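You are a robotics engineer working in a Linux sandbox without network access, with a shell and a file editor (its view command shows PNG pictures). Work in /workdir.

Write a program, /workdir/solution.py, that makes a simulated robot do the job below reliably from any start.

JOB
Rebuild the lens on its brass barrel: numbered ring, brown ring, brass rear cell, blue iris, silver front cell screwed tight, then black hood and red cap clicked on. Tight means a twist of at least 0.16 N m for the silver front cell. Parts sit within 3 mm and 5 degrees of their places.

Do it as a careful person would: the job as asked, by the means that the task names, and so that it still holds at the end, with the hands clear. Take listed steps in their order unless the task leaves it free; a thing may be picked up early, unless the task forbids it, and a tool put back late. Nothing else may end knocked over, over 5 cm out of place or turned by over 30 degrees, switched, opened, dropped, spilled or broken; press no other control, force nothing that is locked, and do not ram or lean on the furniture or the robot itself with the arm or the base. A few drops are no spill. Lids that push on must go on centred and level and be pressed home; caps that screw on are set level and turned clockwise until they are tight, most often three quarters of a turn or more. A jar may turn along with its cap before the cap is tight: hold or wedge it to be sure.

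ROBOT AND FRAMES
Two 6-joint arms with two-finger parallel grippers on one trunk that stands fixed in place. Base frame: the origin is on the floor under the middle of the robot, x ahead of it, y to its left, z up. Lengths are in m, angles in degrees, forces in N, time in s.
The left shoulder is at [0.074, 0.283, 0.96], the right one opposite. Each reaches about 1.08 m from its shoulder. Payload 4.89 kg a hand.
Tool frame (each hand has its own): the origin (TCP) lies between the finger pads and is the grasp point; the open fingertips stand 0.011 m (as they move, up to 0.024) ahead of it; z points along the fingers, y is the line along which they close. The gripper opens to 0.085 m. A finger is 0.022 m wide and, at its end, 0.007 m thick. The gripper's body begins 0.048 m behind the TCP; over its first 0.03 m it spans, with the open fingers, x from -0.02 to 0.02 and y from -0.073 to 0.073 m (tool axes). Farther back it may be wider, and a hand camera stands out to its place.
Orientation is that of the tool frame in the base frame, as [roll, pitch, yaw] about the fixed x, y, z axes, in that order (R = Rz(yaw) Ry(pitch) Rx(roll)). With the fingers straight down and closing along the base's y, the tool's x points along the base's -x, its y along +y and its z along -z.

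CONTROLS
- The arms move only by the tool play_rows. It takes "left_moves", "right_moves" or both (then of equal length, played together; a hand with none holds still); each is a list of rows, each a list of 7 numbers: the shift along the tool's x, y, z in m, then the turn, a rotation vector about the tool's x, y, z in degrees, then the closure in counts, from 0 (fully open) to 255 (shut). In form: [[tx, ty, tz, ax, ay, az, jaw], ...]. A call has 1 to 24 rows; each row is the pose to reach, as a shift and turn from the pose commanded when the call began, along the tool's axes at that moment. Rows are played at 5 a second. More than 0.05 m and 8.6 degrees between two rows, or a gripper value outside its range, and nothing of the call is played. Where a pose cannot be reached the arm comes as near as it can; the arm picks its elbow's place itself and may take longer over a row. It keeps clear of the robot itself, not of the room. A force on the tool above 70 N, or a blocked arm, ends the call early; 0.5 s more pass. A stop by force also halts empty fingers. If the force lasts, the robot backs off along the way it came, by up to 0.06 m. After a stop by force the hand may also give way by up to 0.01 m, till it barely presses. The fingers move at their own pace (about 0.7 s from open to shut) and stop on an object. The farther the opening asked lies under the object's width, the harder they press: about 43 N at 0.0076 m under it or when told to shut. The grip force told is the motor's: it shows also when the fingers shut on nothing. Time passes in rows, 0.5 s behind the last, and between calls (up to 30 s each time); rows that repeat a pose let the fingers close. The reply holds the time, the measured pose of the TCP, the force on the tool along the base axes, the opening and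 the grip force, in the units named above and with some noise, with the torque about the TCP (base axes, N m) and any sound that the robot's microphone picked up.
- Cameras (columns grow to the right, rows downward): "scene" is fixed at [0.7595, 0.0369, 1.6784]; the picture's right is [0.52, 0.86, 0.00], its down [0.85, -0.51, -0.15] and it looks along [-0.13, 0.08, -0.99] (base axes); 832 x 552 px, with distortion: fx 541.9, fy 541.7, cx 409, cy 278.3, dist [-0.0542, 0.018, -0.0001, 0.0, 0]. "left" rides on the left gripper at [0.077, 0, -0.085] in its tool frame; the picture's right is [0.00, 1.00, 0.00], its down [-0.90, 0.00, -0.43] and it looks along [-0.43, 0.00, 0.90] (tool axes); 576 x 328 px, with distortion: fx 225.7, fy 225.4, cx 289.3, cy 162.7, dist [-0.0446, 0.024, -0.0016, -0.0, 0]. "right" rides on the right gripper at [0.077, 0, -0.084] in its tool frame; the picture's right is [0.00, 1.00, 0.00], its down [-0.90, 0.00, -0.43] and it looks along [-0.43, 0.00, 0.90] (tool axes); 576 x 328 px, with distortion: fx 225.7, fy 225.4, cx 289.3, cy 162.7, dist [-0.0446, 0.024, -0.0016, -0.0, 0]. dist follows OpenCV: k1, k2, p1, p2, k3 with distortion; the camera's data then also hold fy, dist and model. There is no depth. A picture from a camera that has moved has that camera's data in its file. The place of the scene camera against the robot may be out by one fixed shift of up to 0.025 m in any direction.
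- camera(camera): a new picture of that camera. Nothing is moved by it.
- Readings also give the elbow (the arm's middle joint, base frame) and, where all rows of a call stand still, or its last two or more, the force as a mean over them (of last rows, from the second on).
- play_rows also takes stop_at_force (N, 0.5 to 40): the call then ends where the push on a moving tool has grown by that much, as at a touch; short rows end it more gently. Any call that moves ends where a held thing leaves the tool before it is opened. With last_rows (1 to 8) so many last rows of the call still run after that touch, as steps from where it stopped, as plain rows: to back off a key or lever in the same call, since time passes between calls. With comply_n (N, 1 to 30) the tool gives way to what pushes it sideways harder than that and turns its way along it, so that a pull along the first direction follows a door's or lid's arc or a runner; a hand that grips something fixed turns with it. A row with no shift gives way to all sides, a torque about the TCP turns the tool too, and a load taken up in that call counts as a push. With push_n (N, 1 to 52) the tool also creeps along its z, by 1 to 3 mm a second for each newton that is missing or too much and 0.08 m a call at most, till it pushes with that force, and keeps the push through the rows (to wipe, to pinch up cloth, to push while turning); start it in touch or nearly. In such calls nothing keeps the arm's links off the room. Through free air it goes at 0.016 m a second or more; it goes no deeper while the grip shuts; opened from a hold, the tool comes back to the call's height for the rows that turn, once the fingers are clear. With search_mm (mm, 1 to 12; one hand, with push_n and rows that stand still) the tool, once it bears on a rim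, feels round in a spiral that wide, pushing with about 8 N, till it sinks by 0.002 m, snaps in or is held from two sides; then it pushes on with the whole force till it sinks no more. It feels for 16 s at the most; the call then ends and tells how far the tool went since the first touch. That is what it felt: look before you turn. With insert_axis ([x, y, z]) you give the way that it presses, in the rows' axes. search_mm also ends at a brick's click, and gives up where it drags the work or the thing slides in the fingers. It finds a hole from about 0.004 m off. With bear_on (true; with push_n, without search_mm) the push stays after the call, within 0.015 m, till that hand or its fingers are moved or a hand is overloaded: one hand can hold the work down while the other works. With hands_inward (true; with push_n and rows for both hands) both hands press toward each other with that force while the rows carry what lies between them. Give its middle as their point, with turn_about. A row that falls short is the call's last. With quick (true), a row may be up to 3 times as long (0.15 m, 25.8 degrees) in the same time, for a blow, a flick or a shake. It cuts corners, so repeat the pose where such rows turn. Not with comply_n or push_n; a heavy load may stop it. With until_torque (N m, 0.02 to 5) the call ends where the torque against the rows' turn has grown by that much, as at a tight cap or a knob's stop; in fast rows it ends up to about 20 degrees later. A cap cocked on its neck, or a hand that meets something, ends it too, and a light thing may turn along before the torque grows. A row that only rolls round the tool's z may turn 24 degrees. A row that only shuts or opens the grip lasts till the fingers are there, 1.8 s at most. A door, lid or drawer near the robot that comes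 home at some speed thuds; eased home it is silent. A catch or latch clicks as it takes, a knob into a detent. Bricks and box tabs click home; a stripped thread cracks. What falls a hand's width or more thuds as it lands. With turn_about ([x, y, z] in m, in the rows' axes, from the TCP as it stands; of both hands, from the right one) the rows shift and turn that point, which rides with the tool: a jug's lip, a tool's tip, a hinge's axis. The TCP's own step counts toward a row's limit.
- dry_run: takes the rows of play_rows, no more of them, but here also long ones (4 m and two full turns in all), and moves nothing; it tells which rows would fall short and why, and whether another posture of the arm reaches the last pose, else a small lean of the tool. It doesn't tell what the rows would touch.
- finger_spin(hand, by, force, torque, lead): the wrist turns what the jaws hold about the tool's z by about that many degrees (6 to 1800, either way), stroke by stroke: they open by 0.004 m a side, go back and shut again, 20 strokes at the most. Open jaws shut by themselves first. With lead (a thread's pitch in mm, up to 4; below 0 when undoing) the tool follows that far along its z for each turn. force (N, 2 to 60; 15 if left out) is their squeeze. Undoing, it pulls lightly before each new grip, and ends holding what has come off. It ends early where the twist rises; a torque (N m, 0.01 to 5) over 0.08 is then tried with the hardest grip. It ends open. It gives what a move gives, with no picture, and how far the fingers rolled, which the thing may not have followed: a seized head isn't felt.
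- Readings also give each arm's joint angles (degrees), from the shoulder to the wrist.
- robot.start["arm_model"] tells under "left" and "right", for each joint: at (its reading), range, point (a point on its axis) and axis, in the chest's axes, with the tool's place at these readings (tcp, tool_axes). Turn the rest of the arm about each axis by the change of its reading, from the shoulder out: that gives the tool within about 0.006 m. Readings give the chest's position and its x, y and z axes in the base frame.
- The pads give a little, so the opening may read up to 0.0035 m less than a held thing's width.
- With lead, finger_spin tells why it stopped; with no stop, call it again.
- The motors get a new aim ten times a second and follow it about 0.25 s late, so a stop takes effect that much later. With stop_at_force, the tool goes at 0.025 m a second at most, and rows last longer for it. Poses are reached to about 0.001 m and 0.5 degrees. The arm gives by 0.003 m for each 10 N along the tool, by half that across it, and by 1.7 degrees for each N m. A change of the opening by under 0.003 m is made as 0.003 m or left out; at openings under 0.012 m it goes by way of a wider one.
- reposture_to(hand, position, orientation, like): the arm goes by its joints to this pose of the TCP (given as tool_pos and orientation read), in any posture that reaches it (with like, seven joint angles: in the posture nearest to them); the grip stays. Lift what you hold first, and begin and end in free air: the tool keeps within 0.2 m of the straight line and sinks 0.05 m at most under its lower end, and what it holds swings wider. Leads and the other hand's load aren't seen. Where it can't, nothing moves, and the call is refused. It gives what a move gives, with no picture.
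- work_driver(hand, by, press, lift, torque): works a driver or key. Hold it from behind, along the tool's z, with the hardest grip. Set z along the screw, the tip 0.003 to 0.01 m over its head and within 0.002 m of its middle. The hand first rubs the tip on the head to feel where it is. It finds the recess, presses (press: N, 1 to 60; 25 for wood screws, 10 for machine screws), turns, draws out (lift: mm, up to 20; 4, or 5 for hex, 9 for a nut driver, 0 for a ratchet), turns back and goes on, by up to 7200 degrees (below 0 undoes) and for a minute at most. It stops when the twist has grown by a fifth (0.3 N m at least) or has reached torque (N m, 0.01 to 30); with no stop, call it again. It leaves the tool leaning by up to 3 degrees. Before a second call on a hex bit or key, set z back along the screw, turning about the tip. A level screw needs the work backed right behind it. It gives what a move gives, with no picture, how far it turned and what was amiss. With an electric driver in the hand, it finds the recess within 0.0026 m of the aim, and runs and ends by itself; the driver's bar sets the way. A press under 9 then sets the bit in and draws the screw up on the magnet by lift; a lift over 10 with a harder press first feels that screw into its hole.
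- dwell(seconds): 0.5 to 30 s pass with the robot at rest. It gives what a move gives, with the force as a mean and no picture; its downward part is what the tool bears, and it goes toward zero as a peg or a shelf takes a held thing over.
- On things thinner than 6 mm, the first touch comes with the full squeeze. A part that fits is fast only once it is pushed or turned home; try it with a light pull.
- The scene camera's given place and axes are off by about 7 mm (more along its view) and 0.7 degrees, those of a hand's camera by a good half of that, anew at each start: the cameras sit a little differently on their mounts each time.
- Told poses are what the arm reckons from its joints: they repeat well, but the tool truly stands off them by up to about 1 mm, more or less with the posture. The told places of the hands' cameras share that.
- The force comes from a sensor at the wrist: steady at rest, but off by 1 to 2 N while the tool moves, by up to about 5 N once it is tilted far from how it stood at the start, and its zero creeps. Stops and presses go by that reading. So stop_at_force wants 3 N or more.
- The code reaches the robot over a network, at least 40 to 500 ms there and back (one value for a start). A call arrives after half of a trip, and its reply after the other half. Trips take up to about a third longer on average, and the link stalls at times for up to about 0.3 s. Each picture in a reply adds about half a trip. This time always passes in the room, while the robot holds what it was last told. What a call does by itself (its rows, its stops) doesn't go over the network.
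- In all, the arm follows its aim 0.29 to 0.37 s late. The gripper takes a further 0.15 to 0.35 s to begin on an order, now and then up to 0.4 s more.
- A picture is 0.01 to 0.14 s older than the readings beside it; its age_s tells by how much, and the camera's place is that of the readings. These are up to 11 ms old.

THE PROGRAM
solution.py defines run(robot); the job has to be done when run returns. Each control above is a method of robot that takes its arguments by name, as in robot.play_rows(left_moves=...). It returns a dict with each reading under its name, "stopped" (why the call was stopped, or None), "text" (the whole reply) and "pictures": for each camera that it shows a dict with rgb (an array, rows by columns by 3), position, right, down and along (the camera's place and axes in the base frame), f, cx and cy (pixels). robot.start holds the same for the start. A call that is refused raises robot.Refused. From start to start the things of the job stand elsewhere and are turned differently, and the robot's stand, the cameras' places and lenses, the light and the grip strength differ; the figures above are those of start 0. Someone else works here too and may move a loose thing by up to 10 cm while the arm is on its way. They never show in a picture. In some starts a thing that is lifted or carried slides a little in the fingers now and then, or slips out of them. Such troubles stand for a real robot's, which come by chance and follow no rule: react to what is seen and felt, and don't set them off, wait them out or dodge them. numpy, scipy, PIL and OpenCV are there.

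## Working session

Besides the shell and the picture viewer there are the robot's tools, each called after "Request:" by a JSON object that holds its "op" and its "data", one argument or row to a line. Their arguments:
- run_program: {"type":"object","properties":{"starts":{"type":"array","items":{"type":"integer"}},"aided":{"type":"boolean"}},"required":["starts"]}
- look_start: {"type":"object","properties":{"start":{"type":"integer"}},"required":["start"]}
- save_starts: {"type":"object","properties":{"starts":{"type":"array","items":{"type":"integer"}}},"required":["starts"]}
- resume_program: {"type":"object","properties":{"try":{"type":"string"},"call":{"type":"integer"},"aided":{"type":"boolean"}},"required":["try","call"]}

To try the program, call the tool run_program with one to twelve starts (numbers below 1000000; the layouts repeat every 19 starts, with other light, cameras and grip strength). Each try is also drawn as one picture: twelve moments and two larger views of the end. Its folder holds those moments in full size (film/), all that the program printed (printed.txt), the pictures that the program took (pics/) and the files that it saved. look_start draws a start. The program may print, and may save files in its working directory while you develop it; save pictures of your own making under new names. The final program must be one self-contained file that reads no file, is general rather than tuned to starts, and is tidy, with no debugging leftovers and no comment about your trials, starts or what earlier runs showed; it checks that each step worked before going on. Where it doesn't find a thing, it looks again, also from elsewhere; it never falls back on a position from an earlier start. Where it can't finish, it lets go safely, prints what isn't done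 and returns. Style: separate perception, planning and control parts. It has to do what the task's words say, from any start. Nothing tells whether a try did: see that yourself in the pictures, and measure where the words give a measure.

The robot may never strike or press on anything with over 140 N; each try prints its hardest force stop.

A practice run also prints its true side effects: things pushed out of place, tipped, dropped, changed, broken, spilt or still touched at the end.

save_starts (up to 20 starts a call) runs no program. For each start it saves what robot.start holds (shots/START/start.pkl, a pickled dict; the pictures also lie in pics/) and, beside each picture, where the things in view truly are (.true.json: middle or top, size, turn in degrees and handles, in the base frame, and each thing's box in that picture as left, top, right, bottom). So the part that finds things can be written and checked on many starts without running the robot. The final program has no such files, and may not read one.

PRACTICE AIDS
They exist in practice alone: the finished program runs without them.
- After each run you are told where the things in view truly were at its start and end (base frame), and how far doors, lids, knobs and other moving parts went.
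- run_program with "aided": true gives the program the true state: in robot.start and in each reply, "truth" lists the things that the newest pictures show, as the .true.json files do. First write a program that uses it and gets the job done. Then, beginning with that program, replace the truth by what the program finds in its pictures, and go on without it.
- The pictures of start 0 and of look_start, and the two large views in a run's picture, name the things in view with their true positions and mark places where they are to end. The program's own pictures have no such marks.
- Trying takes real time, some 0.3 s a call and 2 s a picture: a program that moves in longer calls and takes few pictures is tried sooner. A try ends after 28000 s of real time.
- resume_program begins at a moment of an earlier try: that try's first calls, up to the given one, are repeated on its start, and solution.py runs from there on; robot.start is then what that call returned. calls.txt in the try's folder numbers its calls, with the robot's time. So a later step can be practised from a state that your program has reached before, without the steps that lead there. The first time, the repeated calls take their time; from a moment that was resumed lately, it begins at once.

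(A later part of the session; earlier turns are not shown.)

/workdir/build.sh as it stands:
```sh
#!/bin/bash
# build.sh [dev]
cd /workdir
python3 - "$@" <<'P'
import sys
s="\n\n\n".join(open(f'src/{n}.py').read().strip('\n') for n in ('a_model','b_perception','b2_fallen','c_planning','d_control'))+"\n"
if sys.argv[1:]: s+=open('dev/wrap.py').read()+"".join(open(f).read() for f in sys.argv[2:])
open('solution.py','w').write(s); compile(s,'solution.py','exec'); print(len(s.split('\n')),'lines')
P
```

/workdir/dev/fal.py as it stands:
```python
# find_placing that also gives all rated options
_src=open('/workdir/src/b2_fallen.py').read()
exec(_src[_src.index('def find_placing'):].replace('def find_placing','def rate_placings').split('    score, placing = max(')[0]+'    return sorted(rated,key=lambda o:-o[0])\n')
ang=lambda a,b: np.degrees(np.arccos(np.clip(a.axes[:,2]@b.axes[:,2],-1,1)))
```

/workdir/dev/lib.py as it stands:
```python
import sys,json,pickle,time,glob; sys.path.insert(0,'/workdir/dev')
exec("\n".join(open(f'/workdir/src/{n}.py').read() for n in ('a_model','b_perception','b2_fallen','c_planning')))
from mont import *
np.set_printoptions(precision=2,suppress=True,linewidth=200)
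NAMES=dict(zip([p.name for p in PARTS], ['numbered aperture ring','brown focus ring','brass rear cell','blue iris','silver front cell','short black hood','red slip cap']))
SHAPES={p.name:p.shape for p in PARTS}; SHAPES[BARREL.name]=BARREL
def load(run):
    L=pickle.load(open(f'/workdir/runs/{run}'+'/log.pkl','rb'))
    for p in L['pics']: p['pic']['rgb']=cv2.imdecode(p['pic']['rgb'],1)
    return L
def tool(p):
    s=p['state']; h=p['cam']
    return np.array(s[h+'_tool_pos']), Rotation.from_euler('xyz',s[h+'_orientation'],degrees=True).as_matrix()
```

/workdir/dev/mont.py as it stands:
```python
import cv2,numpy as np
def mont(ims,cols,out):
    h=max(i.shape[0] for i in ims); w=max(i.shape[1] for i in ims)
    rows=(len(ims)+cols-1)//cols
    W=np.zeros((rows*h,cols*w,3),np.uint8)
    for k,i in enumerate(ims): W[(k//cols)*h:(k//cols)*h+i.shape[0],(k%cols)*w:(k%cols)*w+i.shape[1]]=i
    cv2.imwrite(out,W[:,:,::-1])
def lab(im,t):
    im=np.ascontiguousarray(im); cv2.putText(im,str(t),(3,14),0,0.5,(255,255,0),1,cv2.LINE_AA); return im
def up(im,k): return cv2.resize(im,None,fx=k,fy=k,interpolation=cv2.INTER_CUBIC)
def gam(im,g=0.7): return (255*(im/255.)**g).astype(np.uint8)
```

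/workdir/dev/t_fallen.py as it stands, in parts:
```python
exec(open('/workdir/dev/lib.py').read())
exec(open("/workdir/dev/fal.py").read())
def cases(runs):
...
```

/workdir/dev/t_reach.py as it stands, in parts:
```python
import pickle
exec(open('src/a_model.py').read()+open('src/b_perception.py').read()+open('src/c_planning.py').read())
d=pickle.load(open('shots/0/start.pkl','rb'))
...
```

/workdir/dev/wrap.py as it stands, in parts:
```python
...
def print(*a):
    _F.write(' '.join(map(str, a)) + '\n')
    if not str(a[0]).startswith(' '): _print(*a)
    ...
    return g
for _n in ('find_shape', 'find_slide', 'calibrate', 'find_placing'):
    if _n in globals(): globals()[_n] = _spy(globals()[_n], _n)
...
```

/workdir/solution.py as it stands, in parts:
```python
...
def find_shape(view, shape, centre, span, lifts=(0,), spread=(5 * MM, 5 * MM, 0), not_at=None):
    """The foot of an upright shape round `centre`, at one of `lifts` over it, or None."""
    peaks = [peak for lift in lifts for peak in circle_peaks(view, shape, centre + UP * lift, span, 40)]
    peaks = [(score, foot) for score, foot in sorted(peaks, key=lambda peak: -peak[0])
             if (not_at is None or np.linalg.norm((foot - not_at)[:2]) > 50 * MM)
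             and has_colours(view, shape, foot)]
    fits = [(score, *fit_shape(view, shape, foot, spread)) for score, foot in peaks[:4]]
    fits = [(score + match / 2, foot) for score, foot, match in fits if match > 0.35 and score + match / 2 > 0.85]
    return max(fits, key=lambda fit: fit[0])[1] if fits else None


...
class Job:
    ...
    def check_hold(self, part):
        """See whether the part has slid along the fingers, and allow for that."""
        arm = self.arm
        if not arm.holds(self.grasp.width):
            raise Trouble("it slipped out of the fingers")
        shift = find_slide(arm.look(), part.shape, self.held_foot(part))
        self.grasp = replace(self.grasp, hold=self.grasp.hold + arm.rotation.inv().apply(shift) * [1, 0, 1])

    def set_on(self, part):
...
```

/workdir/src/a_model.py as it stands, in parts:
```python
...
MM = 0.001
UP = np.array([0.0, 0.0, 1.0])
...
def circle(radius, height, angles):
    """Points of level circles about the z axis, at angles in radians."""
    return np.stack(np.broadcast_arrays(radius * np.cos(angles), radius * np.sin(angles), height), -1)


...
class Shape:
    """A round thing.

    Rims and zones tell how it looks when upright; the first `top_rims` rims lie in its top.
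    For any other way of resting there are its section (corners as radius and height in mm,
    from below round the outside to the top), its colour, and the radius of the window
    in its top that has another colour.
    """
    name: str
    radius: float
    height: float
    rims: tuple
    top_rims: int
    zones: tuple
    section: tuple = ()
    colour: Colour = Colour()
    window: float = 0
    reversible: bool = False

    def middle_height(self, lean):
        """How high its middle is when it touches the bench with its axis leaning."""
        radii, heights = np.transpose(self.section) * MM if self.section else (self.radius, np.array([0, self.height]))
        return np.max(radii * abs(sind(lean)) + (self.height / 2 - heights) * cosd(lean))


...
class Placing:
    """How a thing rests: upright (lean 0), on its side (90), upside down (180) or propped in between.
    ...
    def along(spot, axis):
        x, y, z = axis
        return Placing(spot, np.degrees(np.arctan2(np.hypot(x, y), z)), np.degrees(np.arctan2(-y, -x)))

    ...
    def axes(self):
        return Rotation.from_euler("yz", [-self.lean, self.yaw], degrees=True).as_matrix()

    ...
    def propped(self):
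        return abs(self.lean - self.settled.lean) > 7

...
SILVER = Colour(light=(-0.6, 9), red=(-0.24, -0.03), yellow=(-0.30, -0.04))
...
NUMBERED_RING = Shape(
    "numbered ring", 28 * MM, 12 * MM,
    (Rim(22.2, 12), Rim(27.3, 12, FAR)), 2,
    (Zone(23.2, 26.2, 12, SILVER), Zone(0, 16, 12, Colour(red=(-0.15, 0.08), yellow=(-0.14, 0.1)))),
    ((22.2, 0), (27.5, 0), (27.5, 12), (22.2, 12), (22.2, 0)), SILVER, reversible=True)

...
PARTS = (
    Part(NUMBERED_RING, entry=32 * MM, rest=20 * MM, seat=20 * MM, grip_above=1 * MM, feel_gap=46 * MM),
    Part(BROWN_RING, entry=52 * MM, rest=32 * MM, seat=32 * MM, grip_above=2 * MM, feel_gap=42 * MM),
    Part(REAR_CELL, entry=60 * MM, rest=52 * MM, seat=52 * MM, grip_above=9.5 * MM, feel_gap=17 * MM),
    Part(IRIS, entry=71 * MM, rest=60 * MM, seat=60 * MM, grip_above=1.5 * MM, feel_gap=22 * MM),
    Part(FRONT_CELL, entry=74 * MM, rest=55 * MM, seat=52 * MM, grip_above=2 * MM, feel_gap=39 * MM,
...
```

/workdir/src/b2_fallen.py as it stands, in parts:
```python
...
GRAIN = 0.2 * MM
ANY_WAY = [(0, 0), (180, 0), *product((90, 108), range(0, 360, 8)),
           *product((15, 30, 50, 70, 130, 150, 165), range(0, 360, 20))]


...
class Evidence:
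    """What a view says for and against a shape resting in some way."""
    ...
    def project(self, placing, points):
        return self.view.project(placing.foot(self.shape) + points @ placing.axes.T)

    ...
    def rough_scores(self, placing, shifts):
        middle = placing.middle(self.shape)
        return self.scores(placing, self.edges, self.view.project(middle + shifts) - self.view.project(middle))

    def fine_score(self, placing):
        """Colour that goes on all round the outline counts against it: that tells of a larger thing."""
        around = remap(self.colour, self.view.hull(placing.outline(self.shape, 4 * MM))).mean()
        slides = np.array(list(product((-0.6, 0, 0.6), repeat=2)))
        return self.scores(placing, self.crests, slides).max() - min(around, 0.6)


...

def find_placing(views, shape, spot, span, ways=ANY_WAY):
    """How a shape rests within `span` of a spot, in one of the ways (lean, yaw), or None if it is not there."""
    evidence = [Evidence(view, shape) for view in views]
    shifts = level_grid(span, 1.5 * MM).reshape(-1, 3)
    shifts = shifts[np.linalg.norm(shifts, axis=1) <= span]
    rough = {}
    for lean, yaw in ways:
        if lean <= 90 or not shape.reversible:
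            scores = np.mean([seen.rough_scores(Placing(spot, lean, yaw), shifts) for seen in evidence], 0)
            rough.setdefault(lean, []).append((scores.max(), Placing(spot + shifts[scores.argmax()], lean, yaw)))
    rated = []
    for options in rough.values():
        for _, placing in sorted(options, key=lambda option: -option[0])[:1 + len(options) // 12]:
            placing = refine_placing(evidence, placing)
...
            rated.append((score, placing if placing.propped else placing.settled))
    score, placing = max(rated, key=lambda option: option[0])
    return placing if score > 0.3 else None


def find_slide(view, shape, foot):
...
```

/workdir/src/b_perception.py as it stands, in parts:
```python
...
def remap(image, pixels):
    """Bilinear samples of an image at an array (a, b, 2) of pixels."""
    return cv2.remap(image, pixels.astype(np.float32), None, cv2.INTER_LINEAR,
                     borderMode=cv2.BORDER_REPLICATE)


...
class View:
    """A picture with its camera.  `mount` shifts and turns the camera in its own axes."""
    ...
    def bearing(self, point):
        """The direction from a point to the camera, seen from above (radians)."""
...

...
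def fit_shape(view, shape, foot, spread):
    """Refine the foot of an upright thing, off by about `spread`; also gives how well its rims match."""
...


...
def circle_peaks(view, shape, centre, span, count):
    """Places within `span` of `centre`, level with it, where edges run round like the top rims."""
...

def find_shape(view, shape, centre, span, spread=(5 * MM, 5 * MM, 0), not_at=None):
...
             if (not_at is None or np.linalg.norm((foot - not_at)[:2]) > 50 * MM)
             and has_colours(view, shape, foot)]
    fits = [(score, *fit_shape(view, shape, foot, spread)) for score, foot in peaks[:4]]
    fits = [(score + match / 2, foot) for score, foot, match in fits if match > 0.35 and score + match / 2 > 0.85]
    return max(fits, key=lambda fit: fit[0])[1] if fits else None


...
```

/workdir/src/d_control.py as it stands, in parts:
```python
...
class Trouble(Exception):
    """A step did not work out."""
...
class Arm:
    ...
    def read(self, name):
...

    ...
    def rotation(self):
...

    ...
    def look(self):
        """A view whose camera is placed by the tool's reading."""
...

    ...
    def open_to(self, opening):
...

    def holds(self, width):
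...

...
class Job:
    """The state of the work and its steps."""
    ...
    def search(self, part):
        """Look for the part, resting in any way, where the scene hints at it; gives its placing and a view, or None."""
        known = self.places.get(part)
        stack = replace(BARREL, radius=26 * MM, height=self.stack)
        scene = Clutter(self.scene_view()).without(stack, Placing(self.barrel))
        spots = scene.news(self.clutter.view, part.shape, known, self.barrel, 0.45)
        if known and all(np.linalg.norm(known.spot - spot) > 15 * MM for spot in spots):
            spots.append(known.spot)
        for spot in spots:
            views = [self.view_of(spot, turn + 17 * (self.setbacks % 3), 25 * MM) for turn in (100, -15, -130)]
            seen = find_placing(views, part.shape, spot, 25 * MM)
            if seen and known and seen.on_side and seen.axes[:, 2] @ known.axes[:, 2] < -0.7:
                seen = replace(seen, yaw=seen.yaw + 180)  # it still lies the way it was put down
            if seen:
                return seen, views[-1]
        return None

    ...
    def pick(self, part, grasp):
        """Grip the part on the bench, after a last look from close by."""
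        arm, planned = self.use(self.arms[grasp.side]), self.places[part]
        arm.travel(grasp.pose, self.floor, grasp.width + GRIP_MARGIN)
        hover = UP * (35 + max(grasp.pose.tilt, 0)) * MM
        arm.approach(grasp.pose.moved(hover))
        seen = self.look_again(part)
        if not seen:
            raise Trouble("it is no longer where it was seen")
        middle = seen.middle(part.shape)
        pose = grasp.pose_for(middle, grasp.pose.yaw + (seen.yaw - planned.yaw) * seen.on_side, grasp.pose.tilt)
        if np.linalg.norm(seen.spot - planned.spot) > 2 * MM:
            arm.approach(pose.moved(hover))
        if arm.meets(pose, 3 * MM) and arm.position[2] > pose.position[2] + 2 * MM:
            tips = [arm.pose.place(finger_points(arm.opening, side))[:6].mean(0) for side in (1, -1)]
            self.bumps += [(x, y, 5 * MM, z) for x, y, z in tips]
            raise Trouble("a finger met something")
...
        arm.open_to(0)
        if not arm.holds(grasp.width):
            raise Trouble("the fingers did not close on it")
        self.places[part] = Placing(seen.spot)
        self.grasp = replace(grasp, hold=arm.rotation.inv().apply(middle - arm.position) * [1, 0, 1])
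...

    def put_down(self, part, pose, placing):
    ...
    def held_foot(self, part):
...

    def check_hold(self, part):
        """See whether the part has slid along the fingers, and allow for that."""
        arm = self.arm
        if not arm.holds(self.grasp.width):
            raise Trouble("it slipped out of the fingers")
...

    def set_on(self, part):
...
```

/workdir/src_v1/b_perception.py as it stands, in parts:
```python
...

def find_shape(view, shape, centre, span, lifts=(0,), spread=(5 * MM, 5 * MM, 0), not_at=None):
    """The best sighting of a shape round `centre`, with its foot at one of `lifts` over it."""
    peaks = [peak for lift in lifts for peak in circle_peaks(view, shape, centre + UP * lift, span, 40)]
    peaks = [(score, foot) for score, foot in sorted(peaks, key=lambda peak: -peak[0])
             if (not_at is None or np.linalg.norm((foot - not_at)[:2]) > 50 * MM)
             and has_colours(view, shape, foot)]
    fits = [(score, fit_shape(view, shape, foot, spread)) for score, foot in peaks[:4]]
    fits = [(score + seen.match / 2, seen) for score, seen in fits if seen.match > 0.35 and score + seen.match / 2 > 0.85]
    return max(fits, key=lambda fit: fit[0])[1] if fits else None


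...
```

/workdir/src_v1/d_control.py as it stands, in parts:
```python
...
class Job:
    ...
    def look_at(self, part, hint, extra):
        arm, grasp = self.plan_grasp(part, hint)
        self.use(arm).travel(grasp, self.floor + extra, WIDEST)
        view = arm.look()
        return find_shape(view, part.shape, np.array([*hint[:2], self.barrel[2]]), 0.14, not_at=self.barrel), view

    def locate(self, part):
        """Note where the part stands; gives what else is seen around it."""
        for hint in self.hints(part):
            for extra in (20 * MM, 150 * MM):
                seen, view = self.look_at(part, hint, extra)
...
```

```bash
cd /workdir && python3 - <<'P'
def sub(p,*pairs):
    s=open(p).read()
    for a,b in pairs:
        assert s.count(a)==1,(p,a,s.count(a))
        s=s.replace(a,b)
    open(p,'w').write(s)
s=open('src/b_perception.py').read()
if 'def find_slide' in s:
    open('src/b_perception.py','w').write(s[:s.index('\n\ndef find_slide')])
    sub('src/b_perception.py',
     ('def find_shape(view, shape, centre, span, lifts=(0,), spread=','def find_shape(view, shape, centre, span, spread='),
     ('''    """The foot of an upright shape round `centre`, at one of `lifts` over it, or None."""
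    peaks = [peak for lift in lifts for peak in circle_peaks(view, shape, centre + UP * lift, span, 40)]
    peaks = [(score, foot) for score, foot in sorted(peaks, key=lambda peak: -peak[0])
''','''    """The foot of an upright shape within `span` of `centre`, or None."""
    peaks = [(score, foot) for score, foot in circle_peaks(view, shape, centre, span, 40)
'''))
    open('src/b2_fallen.py','a').write('''

def find_slide(view, shape, foot):
    """How far an upright thing has slid up along the fingers from `foot`; zero unless that shows clearly."""
    evidence = Evidence(view, shape)
    return MM * max(range(-12, 10), key=lambda slide: evidence.fine_score(Placing(foot + UP * slide * MM))
                    + 0.35 * (slide == 0))
''')
    sub('src/d_control.py',
     ('''        shift = find_slide(arm.look(), part.shape, self.held_foot(part))
        self.grasp = replace(self.grasp, hold=self.grasp.hold + arm.rotation.inv().apply(shift) * [1, 0, 1])
''','''        slide = find_slide(arm.look(), part.shape, self.held_foot(part))
        self.grasp = replace(self.grasp, hold=self.grasp.hold - [0, 0, slide])
'''),
     ('''        arm.open_to(0)
        if not arm.holds(grasp.width):
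''','''        idle = arm.read("wrist_force")
        arm.open_to(0)
        if not arm.holds(grasp.width):
'''),
     ('''        self.grasp = replace(grasp, hold=arm.rotation.inv().apply(middle - arm.position) * [1, 0, 1])
''','''        self.grasp = replace(grasp, hold=arm.rotation.inv().apply(middle - arm.position) * [1, 0, 1])
        if np.linalg.norm((arm.read("wrist_force") - idle)[:2]) > 8:
            raise Trouble("a finger caught on something, so it may sit askew")
'''))
P
tail -12 src/b2_fallen.py; tail -5 src/b_perception.py
for s in 3 4 15; do f=runs/016_start$s/log.txt; grep -A3 'INJECT carry 7' $f | sed -e 's/, /,/g' | cut -c1-150; grep -m1 '< calibrate' $f | cut -c1-10; grep '< calibrate' $f | tail -1 | sed 's/.*= //' | cut -c1-40; done
```

```text
            placing = refine_placing(evidence, placing)
            score = np.mean([seen.fine_score(placing) for seen in evidence]) - 0.1 * placing.propped
            rated.append((score, placing if placing.propped else placing.settled))
    score, placing = max(rated, key=lambda option: option[0])
    return placing if score > 0.3 else None


def find_slide(view, shape, foot):
    """How far an upright thing has slid up along the fingers from `foot`; zero unless that shows clearly."""
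    evidence = Evidence(view, shape)
    return MM * max(range(-12, 10), key=lambda slide: evidence.fine_score(Placing(foot + UP * slide * MM))
                    + 0.35 * (slide == 0))
    def at(self, points):
        """Per point of the bench: 1 if it is taken, 0 if it is free, NaN if it doesn't show."""
        pixels = self.view.project(points)
        column, row = np.clip(np.round(pixels), 0, self.view.size - 1).astype(int).T
        return np.where(self.view.shows(pixels), self.busy[row, column], np.nan)
INJECT carry 7 12
   #280 t670 l 7x[-63.9,25.5,0.0][0,0,50,255]  -> [674.3,39.3,873.5] [180.0,0.2,-169.6] F [0.1,0.4,-1.8] M [-0.06,0.02,0.0] w 54.7 39.7  
   #281 t672 l 2x[-6.3,18.6,-0.1][0,0,14,80]  -> [676.5,58.8,873.5] [179.9,0.3,176.4] F [0.7,0.1,-1.4] M [-0.03,0.08,0.0] w 58.4 0.0  ['heard: thud']
   #282 t674 l 2x[0.0,0.0,0.0][0,0,0,255]  -> [676.5,58.8,873.5] [179.9,0.3,176.4] F [0.3,0.0,-1.4] M [-0.01,0.04,0.0] w 0.0 31.4  ['heard: thud']
 < calibra
([679.5, 78.09, 740.92],[-2.72, 0.78, 4.
INJECT carry 7 10
   #175 t370 l 7x[-136.7,85.3,0.5][0,0,-49,255]  -> [821.2,144.1,863.9] [179.8,0.3,153.6] F [-0.3,-0.1,-1.6] M [0.01,-0.04,0.01] w 51.5 44.8  
   #176 t372 l 2x[-44.1,-13.5,-0.1][0,0,-14,90]  -> [855.0,113.3,864.5] [179.9,0.0,167.9] F [-0.5,-0.1,0.1] M [0.02,-0.07,0.03] w 54.9 0.1  
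   #177 t374 l 2x[0.0,0.0,0.0][0,0,0,255]  -> [855.0,113.3,864.5] [179.9,0.0,167.9] F [-0.2,-0.1,0.1] M [0.0,-0.03,0.02] w 0.0 36.8  ['heard: thud']
 < calibra
([855.59, 112.95, 739.93],[-2.73, -0.32,
INJECT carry 7 9
   #244 t636 l 7x[85.1,-133.3,0.1][0,0,45,255]  -> [736.5,47.3,865.1] [-179.7,0.1,166.0] F [0.0,0.3,-0.2] M [-0.02,0.0,0.0] w 52.1 48.1  
   #245 t638 l 2x[-4.7,-22.1,0.0][0,0,6,88]  -> [735.8,25.3,865.4] [-179.6,0.2,159.8] F [0.2,0.3,0.3] M [-0.03,0.03,-0.02] w 56.1 0.0  
   #246 t641 l 2x[0.0,0.0,0.0][0,0,0,255]  -> [735.7,24.3,865.3] [-179.6,0.2,159.8] F [0.3,0.5,0.7] M [-0.04,0.06,-0.02] w 0.0 39.3  ['heard: thud']
 < calibra
([735.05, 24.53, 740.22],[-1.65, -1.89, 
```

```bash
cd /workdir && sed -i 's/    score, placing = max(rated, key=lambda option: option\[0\])/    score, placing = max(rated, key=lambda option: option[0], default=(0, None))/' src/b2_fallen.py && cat > /tmp/v.py <<'P'
exec(open('/workdir/dev/lib.py').read())
import os,collections
ims=collections.defaultdict(list)
for d in sorted(glob.glob('/workdir/runs/01[456]_*')):
    L=load(os.path.basename(d)); got=collections.Counter()
    for i,p in enumerate(L['pics']):
        if p['cam']=='scene': continue
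        for t in p['truth'] or []:
            if 'ring' in t['name'] and t['name'] in NAMES.values():
                m=p.get('mount'); m=m if m is not None else (p.get('note') or {}).get('mount',np.zeros(6))
                v=View(p['pic'],m); c=np.array(t['centre']); dist=np.linalg.norm(v.position-c); px=v.project(c)
                held=c[2]>0.8; key=t['name'][:5],int(round(t['tilt']/90)),held
                if dist<0.2 and (held or c[2]<0.752 or key[1]==1) and got[key]<1 and 60<px[0]<500 and 50<px[1]<270:
                    got[key]+=1; s=int(v.focal[0]*0.04/dist)
                    ims[key].append(lab(gam(cv2.resize(cv2.getRectSubPix(p['pic']['rgb'],(2*s+1,2*s+1),tuple(map(float,px))),(260,260),interpolation=cv2.INTER_CUBIC)),f"{os.path.basename(d)[1:3]}.{os.path.basename(d)[9:]}.{i} t{t['tilt']}"))
print({k:len(v) for k,v in ims.items()})
out=[]
for n in ('numbe','brown'):
    out+=ims[n,0,True][:3]+ims[n,0,False][:3]+(ims[n,2,True][:3]+ims[n,2,False]+ims[n,1,False]+ims[n,0,True][3:])[:6]
mont(out,6,'/tmp/m.png')
P
python3 /tmp/v.py
```

```text
{('brown', 0, np.False_): 21, ('numbe', 0, np.False_): 22, ('numbe', 1, np.False_): 2, ('brown', 1, np.False_): 3, ('brown', 2, np.False_): 1, ('numbe', 2, np.False_): 1, ('numbe', 0, np.True_): 17, ('brown', 0, np.True_): 17, ('numbe', 2, np.True_): 1}
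```

View /tmp/m.png

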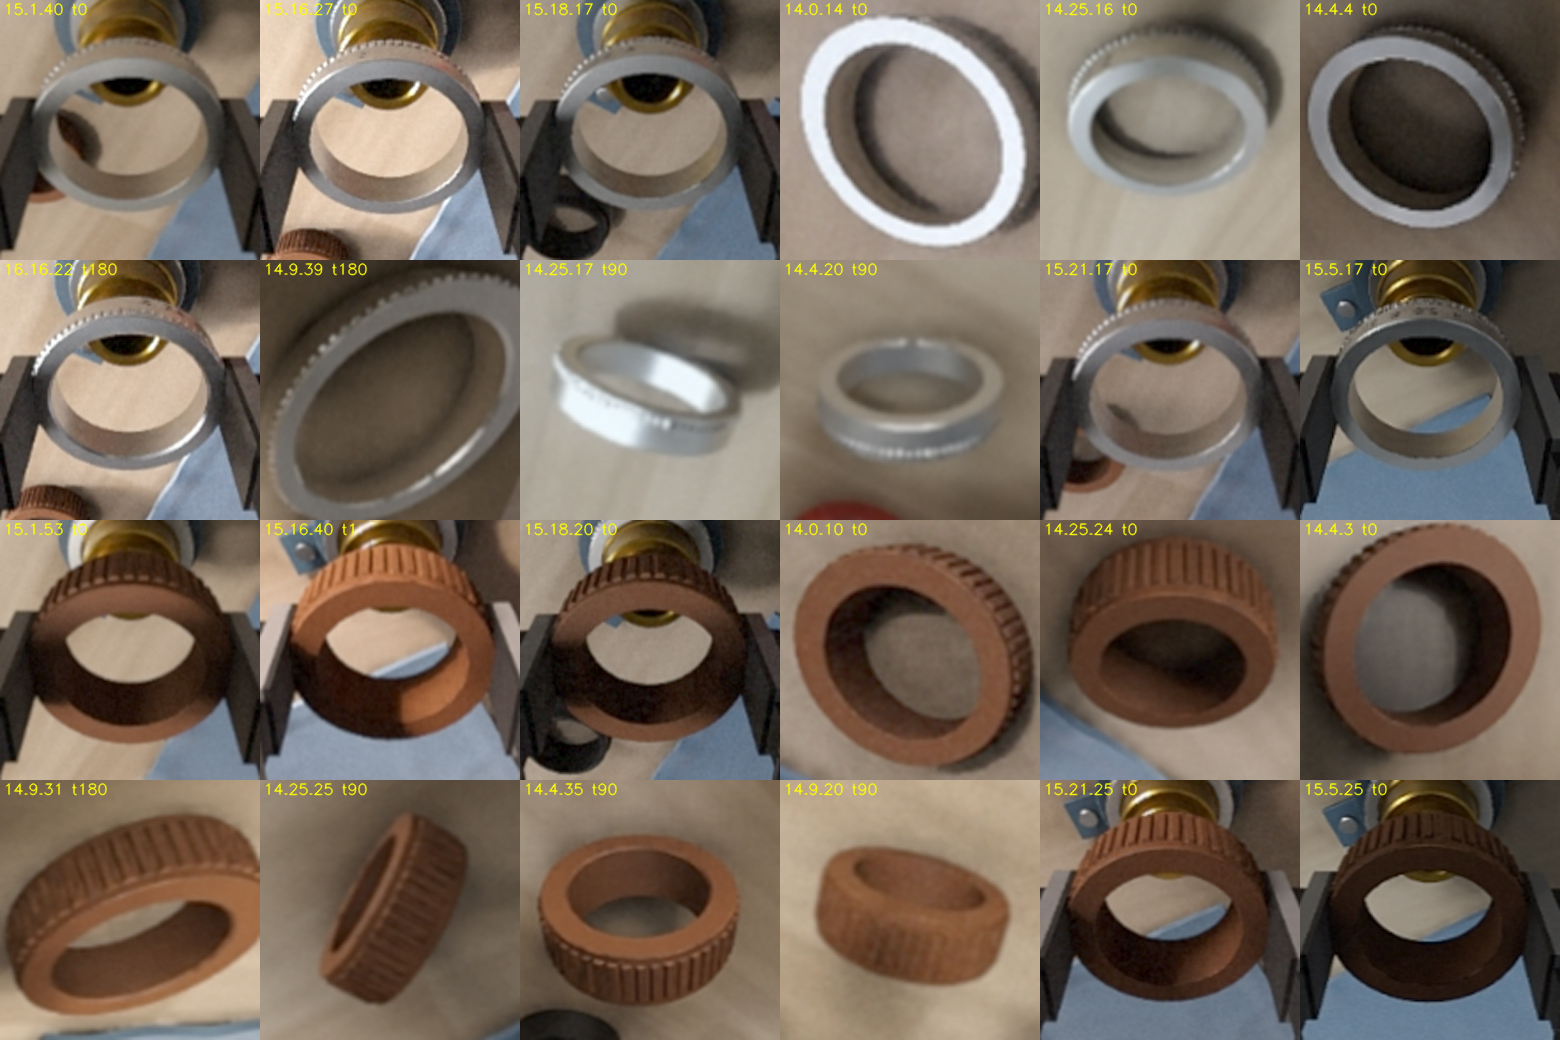

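```bash
cd /workdir && cat > dev/t_knurl.py <<'P'
exec(open('/workdir/dev/lib.py').read())
import os
C=[]
for d in sorted(glob.glob('/workdir/runs/01[2356789]_*')+glob.glob('/workdir/runs/02*')):
    L=load(os.path.basename(d))
    for f in L['fits']:
        if f['name'] not in ('find_held','find_slide') or f['shape']!='numbered ring': continue
        p=L['pics'][f['pic']]; t=[t for t in p['truth'] or [] if t['name']==NAMES[f['shape']]]
        if t and f['mount'] is not None: C.append((os.path.basename(d)[1:3]+'.'+os.path.basename(d)[9:],t[0]['tilt'],p['pic'],f['mount'],f['args'][0]))
pickle.dump(C,open('/tmp/knurl.pkl','wb'))
P
python3 dev/t_knurl.py; cat > /tmp/v.py <<'P'
exec(open('/workdir/dev/lib.py').read())
C=pickle.load(open('/tmp/knurl.pkl','rb')); ims=[]; spec=[]
ang=np.arange(-60,60,0.5); zs=np.arange(16,-4,-0.25)
for name,tilt,pic,m,foot in C:
    v=View(pic,m); foot,match=fit_shape(v,NUMBERED_RING,foot,(1*MM,1*MM,1*MM))
    px=v.project(foot+circle(27.8*MM,zs[:,None]*MM,v.bearing(foot)+np.radians(ang)))
    U=remap(v.tone[...,0],px); ims.append(lab(up(gam(remap(pic['rgb'],px)),1.5),f'{name} t{tilt}'))
    H=U-cv2.GaussianBlur(U,(0,0),sigmaX=5,sigmaY=0.01)
    N=np.arange(40,130); A=np.abs((H*np.hanning(len(ang)))@np.exp(1j*np.radians(ang)[:,None]*N))/60
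    i,j=np.unravel_index(A.argmax(),A.shape); spec.append((name,tilt,N[j],zs[i],round(A.max(),3)))
print(spec); mont(ims,4,'/tmp/m.png')
P
python3 /tmp/v.py | sed 's/np\.[a-z0-9]*//g' | tr -d "()' "
```

```text
[12.0,0,73,2.75,0.088,12.4,0,73,3.0,0.034,12.5,0,72,1.75,0.129,12.9,0,73,2.25,0.036,13.1,0,73,2.5,0.044,13.10,0,70,2.25,0.069,13.11,0,73,2.75,0.105,13.16,0,74,3.5,0.114,13.18,0,72,2.25,0.086,13.2,0,74,3.25,0.068,13.3,0,74,3.0,0.108,13.4,0,73,2.75,0.036,13.5,1,73,2.5,0.114,13.6,0,74,3.0,0.042,13.7,0,73,2.75,0.087,13.8,0,73,2.75,0.056,15.1,0,73,2.75,0.054,15.16,0,73,2.75,0.134,15.18,0,73,2.5,0.078,15.21,0,72,2.5,0.065,15.5,0,72,2.0,0.097,15.9,0,71,1.75,0.035,16.1,0,74,3.0,0.052,16.12,0,72,2.75,0.156,16.13,0,72,2.5,0.066,16.14,0,74,3.0,0.15,16.15,0,72,3.0,0.14,16.16,180,73,10.0,0.105,16.17,0,73,2.75,0.172,16.2,0,74,3.0,0.055,16.3,0,73,2.75,0.116,16.4,0,72,2.5,0.036,16.7,0,73,2.5,0.081,16.9,0,74,3.25,0.036]
```

View /tmp/m.png

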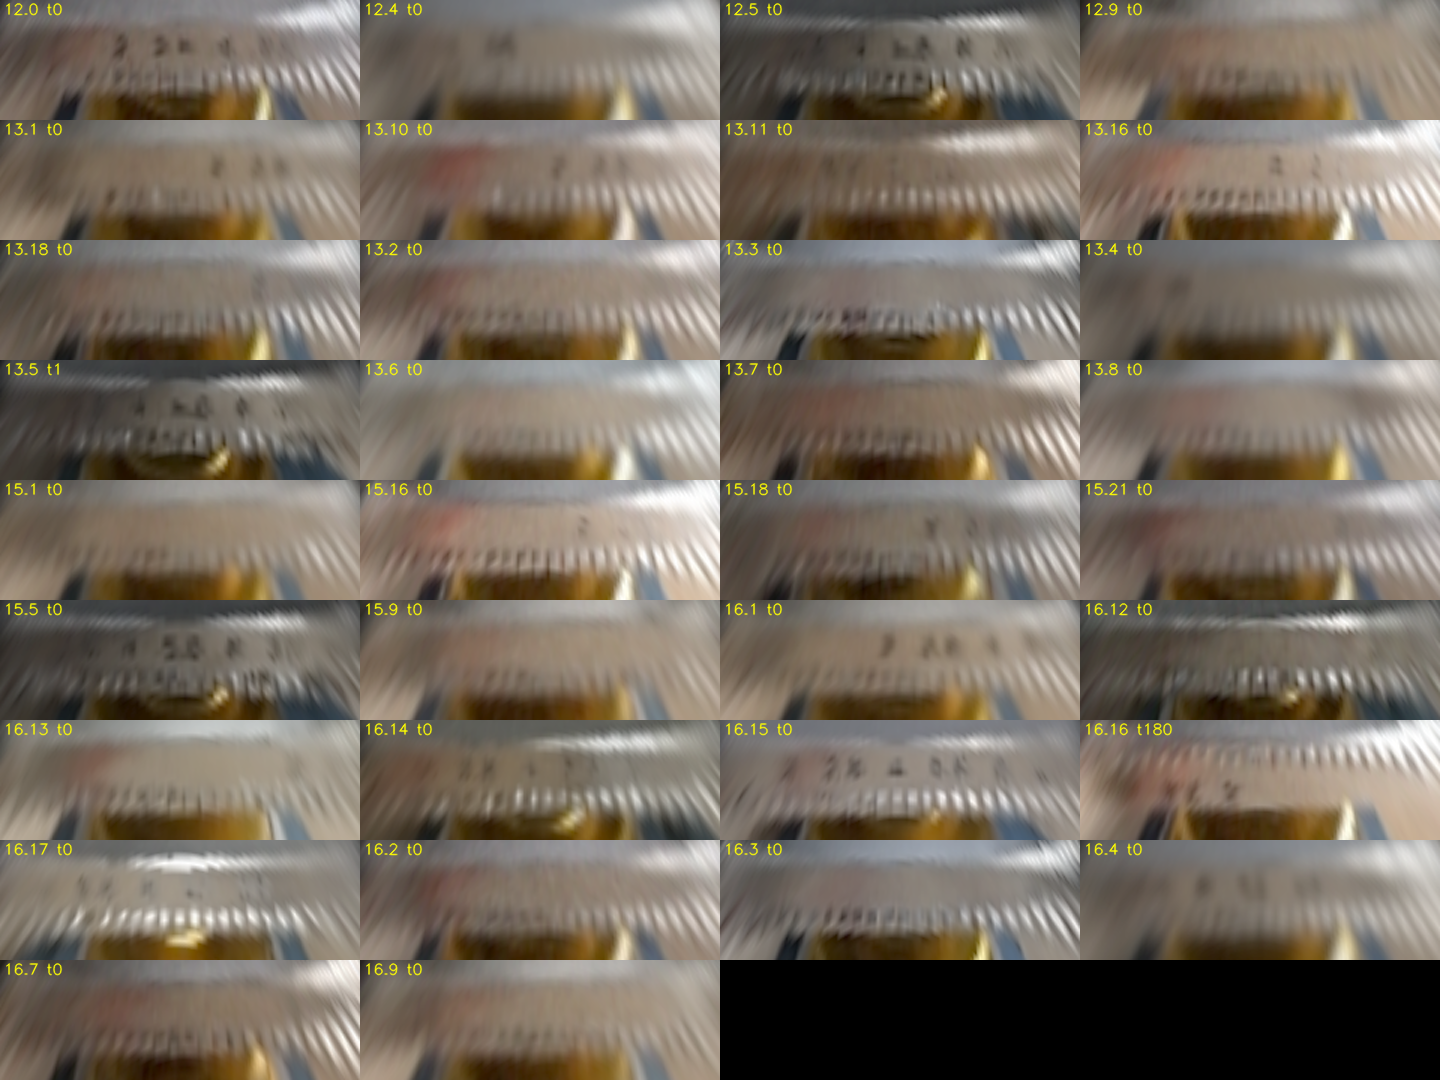

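```bash
cd /workdir && python3 - <<'P'
def sub(p,*pairs):
    s=open(p).read()
    for a,b in pairs:
        assert s.count(a)==1,(p,a,s.count(a))
        s=s.replace(a,b)
    open(p,'w').write(s)
sub('src/a_model.py',
 ('''    from below round the outside to the top), its colour, and the radius of the window
    in its top that has another colour.
''','''    from below round the outside to the top), its colour, and the radius of the window
    in its top that has another colour.  A reversible one looks the same either way up,
    but for the knurl, if any, that runs round its foot with so many `teeth`.
'''),
 ("    reversible: bool = False\n","    reversible: bool = False\n    teeth: int = 0\n"),
 ("(22.2, 0)), SILVER, reversible=True)","(22.2, 0)), SILVER, reversible=True, teeth=72)"))
sub('src/b2_fallen.py',
 ('''ANY_WAY = [(0, 0), (180, 0), *product((90, 108), range(0, 360, 8)),
           *product((15, 30, 50, 70, 130, 150, 165), range(0, 360, 20))]
''','''

def any_way(shape):
    """Leans and yaws that cover how a shape may rest: on an end, on its side or step, or propped."""
    ways = [(0, 0), (180, 0), *product((90, 108), range(0, 360, 8)),
            *product((15, 30, 50, 70, 130, 150, 165), range(0, 360, 20))]
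    return [(lean, yaw) for lean, yaw in ways if lean <= 90 or not shape.reversible]
'''),
 ("span, ways=ANY_WAY):","span, ways):"),
 ('''        if lean <= 90 or not shape.reversible:
            scores = np.mean([seen.rough_scores(Placing(spot, lean, yaw), shifts) for seen in evidence], 0)
            rough.setdefault(lean, []).append((scores.max(), Placing(spot + shifts[scores.argmax()], lean, yaw)))
''','''        scores = np.mean([seen.rough_scores(Placing(spot, lean, yaw), shifts) for seen in evidence], 0)
        rough.setdefault(lean, []).append((scores.max(), Placing(spot + shifts[scores.argmax()], lean, yaw)))
'''),
 (", default=(0, None))",")"))
open('src/b2_fallen.py','a').write('''

def knurl_is_up(view, shape, foot):
    """Whether the teeth that belong at the foot of a level thing run round its top, seen from close by."""
    angles = np.radians(np.arange(-60, 60, 0.5))
    heights = np.arange(-MM, shape.height + MM, 0.5 * MM)
    wall = remap(view.tone, view.project(foot + circle(shape.radius, heights[:, None], view.bearing(foot) + angles)))
    waves = np.hanning(len(angles))[:, None] * np.exp(1j * np.outer(angles, shape.teeth + np.arange(-3, 4)))
    return heights[np.abs(wall[..., 0] @ waves).max(1).argmax()] > shape.height / 2
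''')
sub('src/d_control.py',
 ('''            seen = find_placing(views, part.shape, spot, 25 * MM)
            if seen and known and seen.on_side and seen.axes[:, 2] @ known.axes[:, 2] < -0.7:
                seen = replace(seen, yaw=seen.yaw + 180)  # it still lies the way it was put down
            if seen:
                return seen, views[-1]
''','''            seen = find_placing(views, part.shape, spot, 25 * MM, any_way(part.shape))
            if seen:
                ends_alike = (seen.on_side or part.shape.reversible) and not seen.propped
                if known and ends_alike and seen.axes[:, 2] @ known.axes[:, 2] < -0.7:
                    seen = Placing.along(seen.spot, -seen.axes[:, 2])  # it still rests the way it was put down
                return seen, views[-1]
'''),
 ('''        """See whether the part has slid along the fingers, and allow for that."""''','''        """See whether the part has slid along the fingers, and allow for that; see that it is the right way up."""'''),
 ('''        slide = find_slide(arm.look(), part.shape, self.held_foot(part))
        self.grasp = replace(self.grasp, hold=self.grasp.hold - [0, 0, slide])
''','''        view = arm.look()
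        slide = find_slide(view, part.shape, self.held_foot(part))
        self.grasp = replace(self.grasp, hold=self.grasp.hold - [0, 0, slide])
        if self.disturbed and part.shape.teeth and knurl_is_up(view, part.shape, self.held_foot(part)):
            self.grasp = replace(self.grasp, axis=-self.grasp.axis)
            raise Trouble("it is upside down")
'''))
sub('dev/wrap.py',("'calibrate', 'find_placing')","'calibrate', 'find_placing', 'knurl_is_up')"))
sub('dev/fal.py',(".split('    score, placing = max(')",".replace('span, ways):','span, ways=None):\\n    ways=ways or any_way(shape)').split('    score, placing = max(')"))
P
cat > /tmp/v.py <<'P'
exec(open('/workdir/dev/lib.py').read())
C=pickle.load(open('/tmp/knurl.pkl','rb')); rng=np.random.default_rng(0)
for err in (0,1,2):
    bad=[]
    for name,tilt,pic,m,foot in C:
        v=View(pic,m)
        for k in range(5 if err else 1):
            f=foot+rng.uniform(-1,1,3)*err*MM; f=f+UP*find_slide(v,NUMBERED_RING,f)
            if knurl_is_up(v,NUMBERED_RING,f)!=(tilt>90): bad.append(name)
    print(err,bad)
P
python3 /tmp/v.py
```

```text
0 []
1 ['16.16']
2 ['16.16']
```

```bash
cd /workdir && cat > /tmp/v.py <<'P'
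exec(open('/workdir/dev/lib.py').read())
C=pickle.load(open('/tmp/knurl.pkl','rb')); rng=np.random.default_rng(0)
def prof(view,shape,foot):
    angles = np.radians(np.arange(-60, 60, 0.5))
    heights = np.arange(-MM, shape.height + MM, 0.5 * MM)
    wall = remap(view.tone, view.project(foot + circle(shape.radius, heights[:, None], view.bearing(foot) + angles)))
    waves = np.hanning(len(angles))[:, None] * np.exp(1j * np.outer(angles, shape.teeth + np.arange(-3, 4)))
    return heights,np.abs(wall[..., 0] @ waves).max(1)
H=[]
for name,tilt,pic,m,foot in C:
    v=View(pic,m)
    for k in range(12 if tilt>90 else 3):
        e=rng.uniform(-1,1,3)*MM; f=foot+e; sl=find_slide(v,NUMBERED_RING,f); h,a=prof(v,NUMBERED_RING,f+UP*sl)
        if tilt>90: print(np.round(e*1e3,1),sl,h[a.argmax()]*1e3,np.round(a[::2],1))
        else: H.append((h[a.argmax()]*1e3,sl*1e3,a[h>0.007].max()/a[h<0.005].max()))
H=np.array(H); print(np.percentile(H,[0,5,50,95,100],axis=0))
P
python3 /tmp/v.py
```

```text
[-0.   0.6  0.2] 0.0 8.0 [1.1 0.8 0.4 0.4 0.4 0.5 0.8 2.7 5.1 6.1 4.7 1.7 0.3 0.2 0.2]
[ 0.3  0.8 -0.9] 0.0 8.5 [1.3 0.9 0.3 0.5 0.4 0.6 0.6 1.6 4.  5.7 5.5 3.1 0.8 0.1 0.2]
[ 0.7 -0.2 -0.3] 0.0 7.0 [0.5 0.5 0.4 0.5 0.3 0.5 2.6 5.3 6.  4.4 1.7 0.3 0.2 0.2 0.3]
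[ 1.   0.6 -0. ] 0.0 6.0 [0.2 0.5 0.4 0.6 0.5 1.6 4.2 5.8 5.  2.4 0.5 0.2 0.1 0.2 0.3]
[-0.2  0.8 -0.8] 0.0 9.500000000000002 [1.1 1.4 0.8 0.1 0.5 0.4 0.6 0.7 2.  4.3 6.  5.4 2.6 0.6 0.2]
[0.4 0.6 0.6] 0.0 6.5 [0.4 0.5 0.4 0.5 0.5 1.  3.3 5.5 5.9 3.8 1.1 0.2 0.2 0.2 0.3]
[-0.4  0.6 -0.5] 0.0 9.500000000000002 [0.9 1.4 0.8 0.3 0.5 0.4 0.6 0.6 1.9 4.2 6.1 5.7 2.7 0.6 0.2]
[-0.3 -0.2  0.1] 0.0 8.5 [0.9 0.6 0.6 0.4 0.5 0.4 0.5 2.  4.2 5.8 5.5 2.9 0.8 0.3 0.2]
[-0.8 -0.2 -1. ] 0.0 10.499999999999998 [0.8 0.9 0.8 0.7 0.7 0.5 0.5 0.4 0.7 1.8 3.8 5.6 5.4 3.2 1. ]
[ 0.5  0.7 -0.7] 0.0 8.0 [1.  0.7 0.4 0.5 0.4 0.6 0.8 2.7 5.1 5.8 4.4 1.6 0.4 0.2 0.2]
[0.4 0.6 1. ] 0.0 6.5 [0.1 0.5 0.4 0.6 0.5 1.6 4.2 5.8 5.4 2.8 0.7 0.2 0.1 0.2 0.3]
[ 0.7 -0.2  1. ] 0.0 5.500000000000001 [0.4 0.5 0.5 0.3 0.9 3.6 5.8 5.8 3.4 1.1 0.3 0.2 0.3 0.2 0.2]
[[-1.    0.    0.03]
 [-1.    0.    0.04]
 [ 1.    0.    0.1 ]
 [ 4.05  2.    0.17]
 [ 5.    2.    0.27]]
```

```bash
cd /workdir && python3 - <<'P'
p='src/b2_fallen.py'; s=open(p).read()
a='''seen from close by."""
    angles = np.radians(np.arange(-60, 60, 0.5))
'''
assert a in s
open(p,'w').write(s.replace(a,'''seen from close by."""
    foot, _ = fit_shape(view, shape, foot, (2 * MM,) * 3)
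    angles = np.radians(np.arange(-60, 60, 0.5))
'''))
P
cat > /tmp/v.py <<'P'
exec(open('/workdir/dev/lib.py').read())
C=pickle.load(open('/tmp/knurl.pkl','rb')); rng=np.random.default_rng(0)
for err in (0,1,2):
    bad=[]
    for name,tilt,pic,m,foot in C:
        v=View(pic,m)
        for k in range((20 if tilt>90 else 4) if err else 1):
            f=foot+rng.uniform(-1,1,3)*err*MM; f=f+UP*find_slide(v,NUMBERED_RING,f)
            if knurl_is_up(v,NUMBERED_RING,f)!=(tilt>90): bad.append(name)
    print(err,bad)
P
python3 /tmp/v.py
```

```text
0 []
1 []
2 []
```

```bash
cd /workdir && grep -h '> put_down' runs/016_*/log.txt | sed -e 's/.*put_down (\([a-z ]*\),.* t\(-\?[0-9]*\)),L.* l\(-\?[0-9]*\) .*/\1 t\2 l\3/' | sort | uniq -c | tr -s ' ' | tr '\n' ';'; cat > dev/inject2.py <<'P'

# more stress: parts missed by the survey, barrel missed by the scene camera, false upside-down verdict
_s2 = dict(first=True, rng=None)
_survey = Job.survey
def _sv(self):
    rng = _s2['rng'] = _s2['rng'] or np.random.default_rng(1 + _z.crc32(self.robot.start['pictures']['scene']['rgb'].tobytes()))
    if self.setbacks == 0 and rng.random() < 0.35: raise Trouble('INJECT barrel not in scene')
    _survey(self)
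    _s2['first'] = rng.random() < 0.6
    for part in PARTS:
        if rng.random() < 0.15: print('INJECT unseen', part.name); self.places.pop(part, None)
Job.survey = _sv
_knurl = knurl_is_up
def knurl_is_up(*a):
    r = _knurl(*a)
    if _s2['first'] and not r: _s2['first'] = False; print('INJECT flip'); return True
    _s2['first'] = False
    return r
P
sed -i 's/^_RATE = .*/_RATE = 0.35/; s/st\[.rng.\].random() < _RATE:/st["rng"].random() < (0.8 if part.shape.teeth else _RATE):/' dev/inject.py; ./build.sh dev dev/inject.py dev/inject2.py
```

```text
 1 black hood t-50 l0; 1 black hood t-50 l90; 2 black hood t0 l0; 1 black hood t40 l0; 1 blue iris t-15 l0; 1 blue iris t-50 l0; 2 blue iris t-50 l90; 1 blue iris t0 l0; 2 blue iris t40 l0; 2 brass rear cell t-50 l0; 1 brass rear cell t-50 l90; 5 brass rear cell t0 l0; 1 brass rear cell t40 l0; 1 brown ring t15 l0; 1 numbered ring t0 l0; 1 red cap t0 l0; 1 silver front cell t0 l0;1654 lines
```

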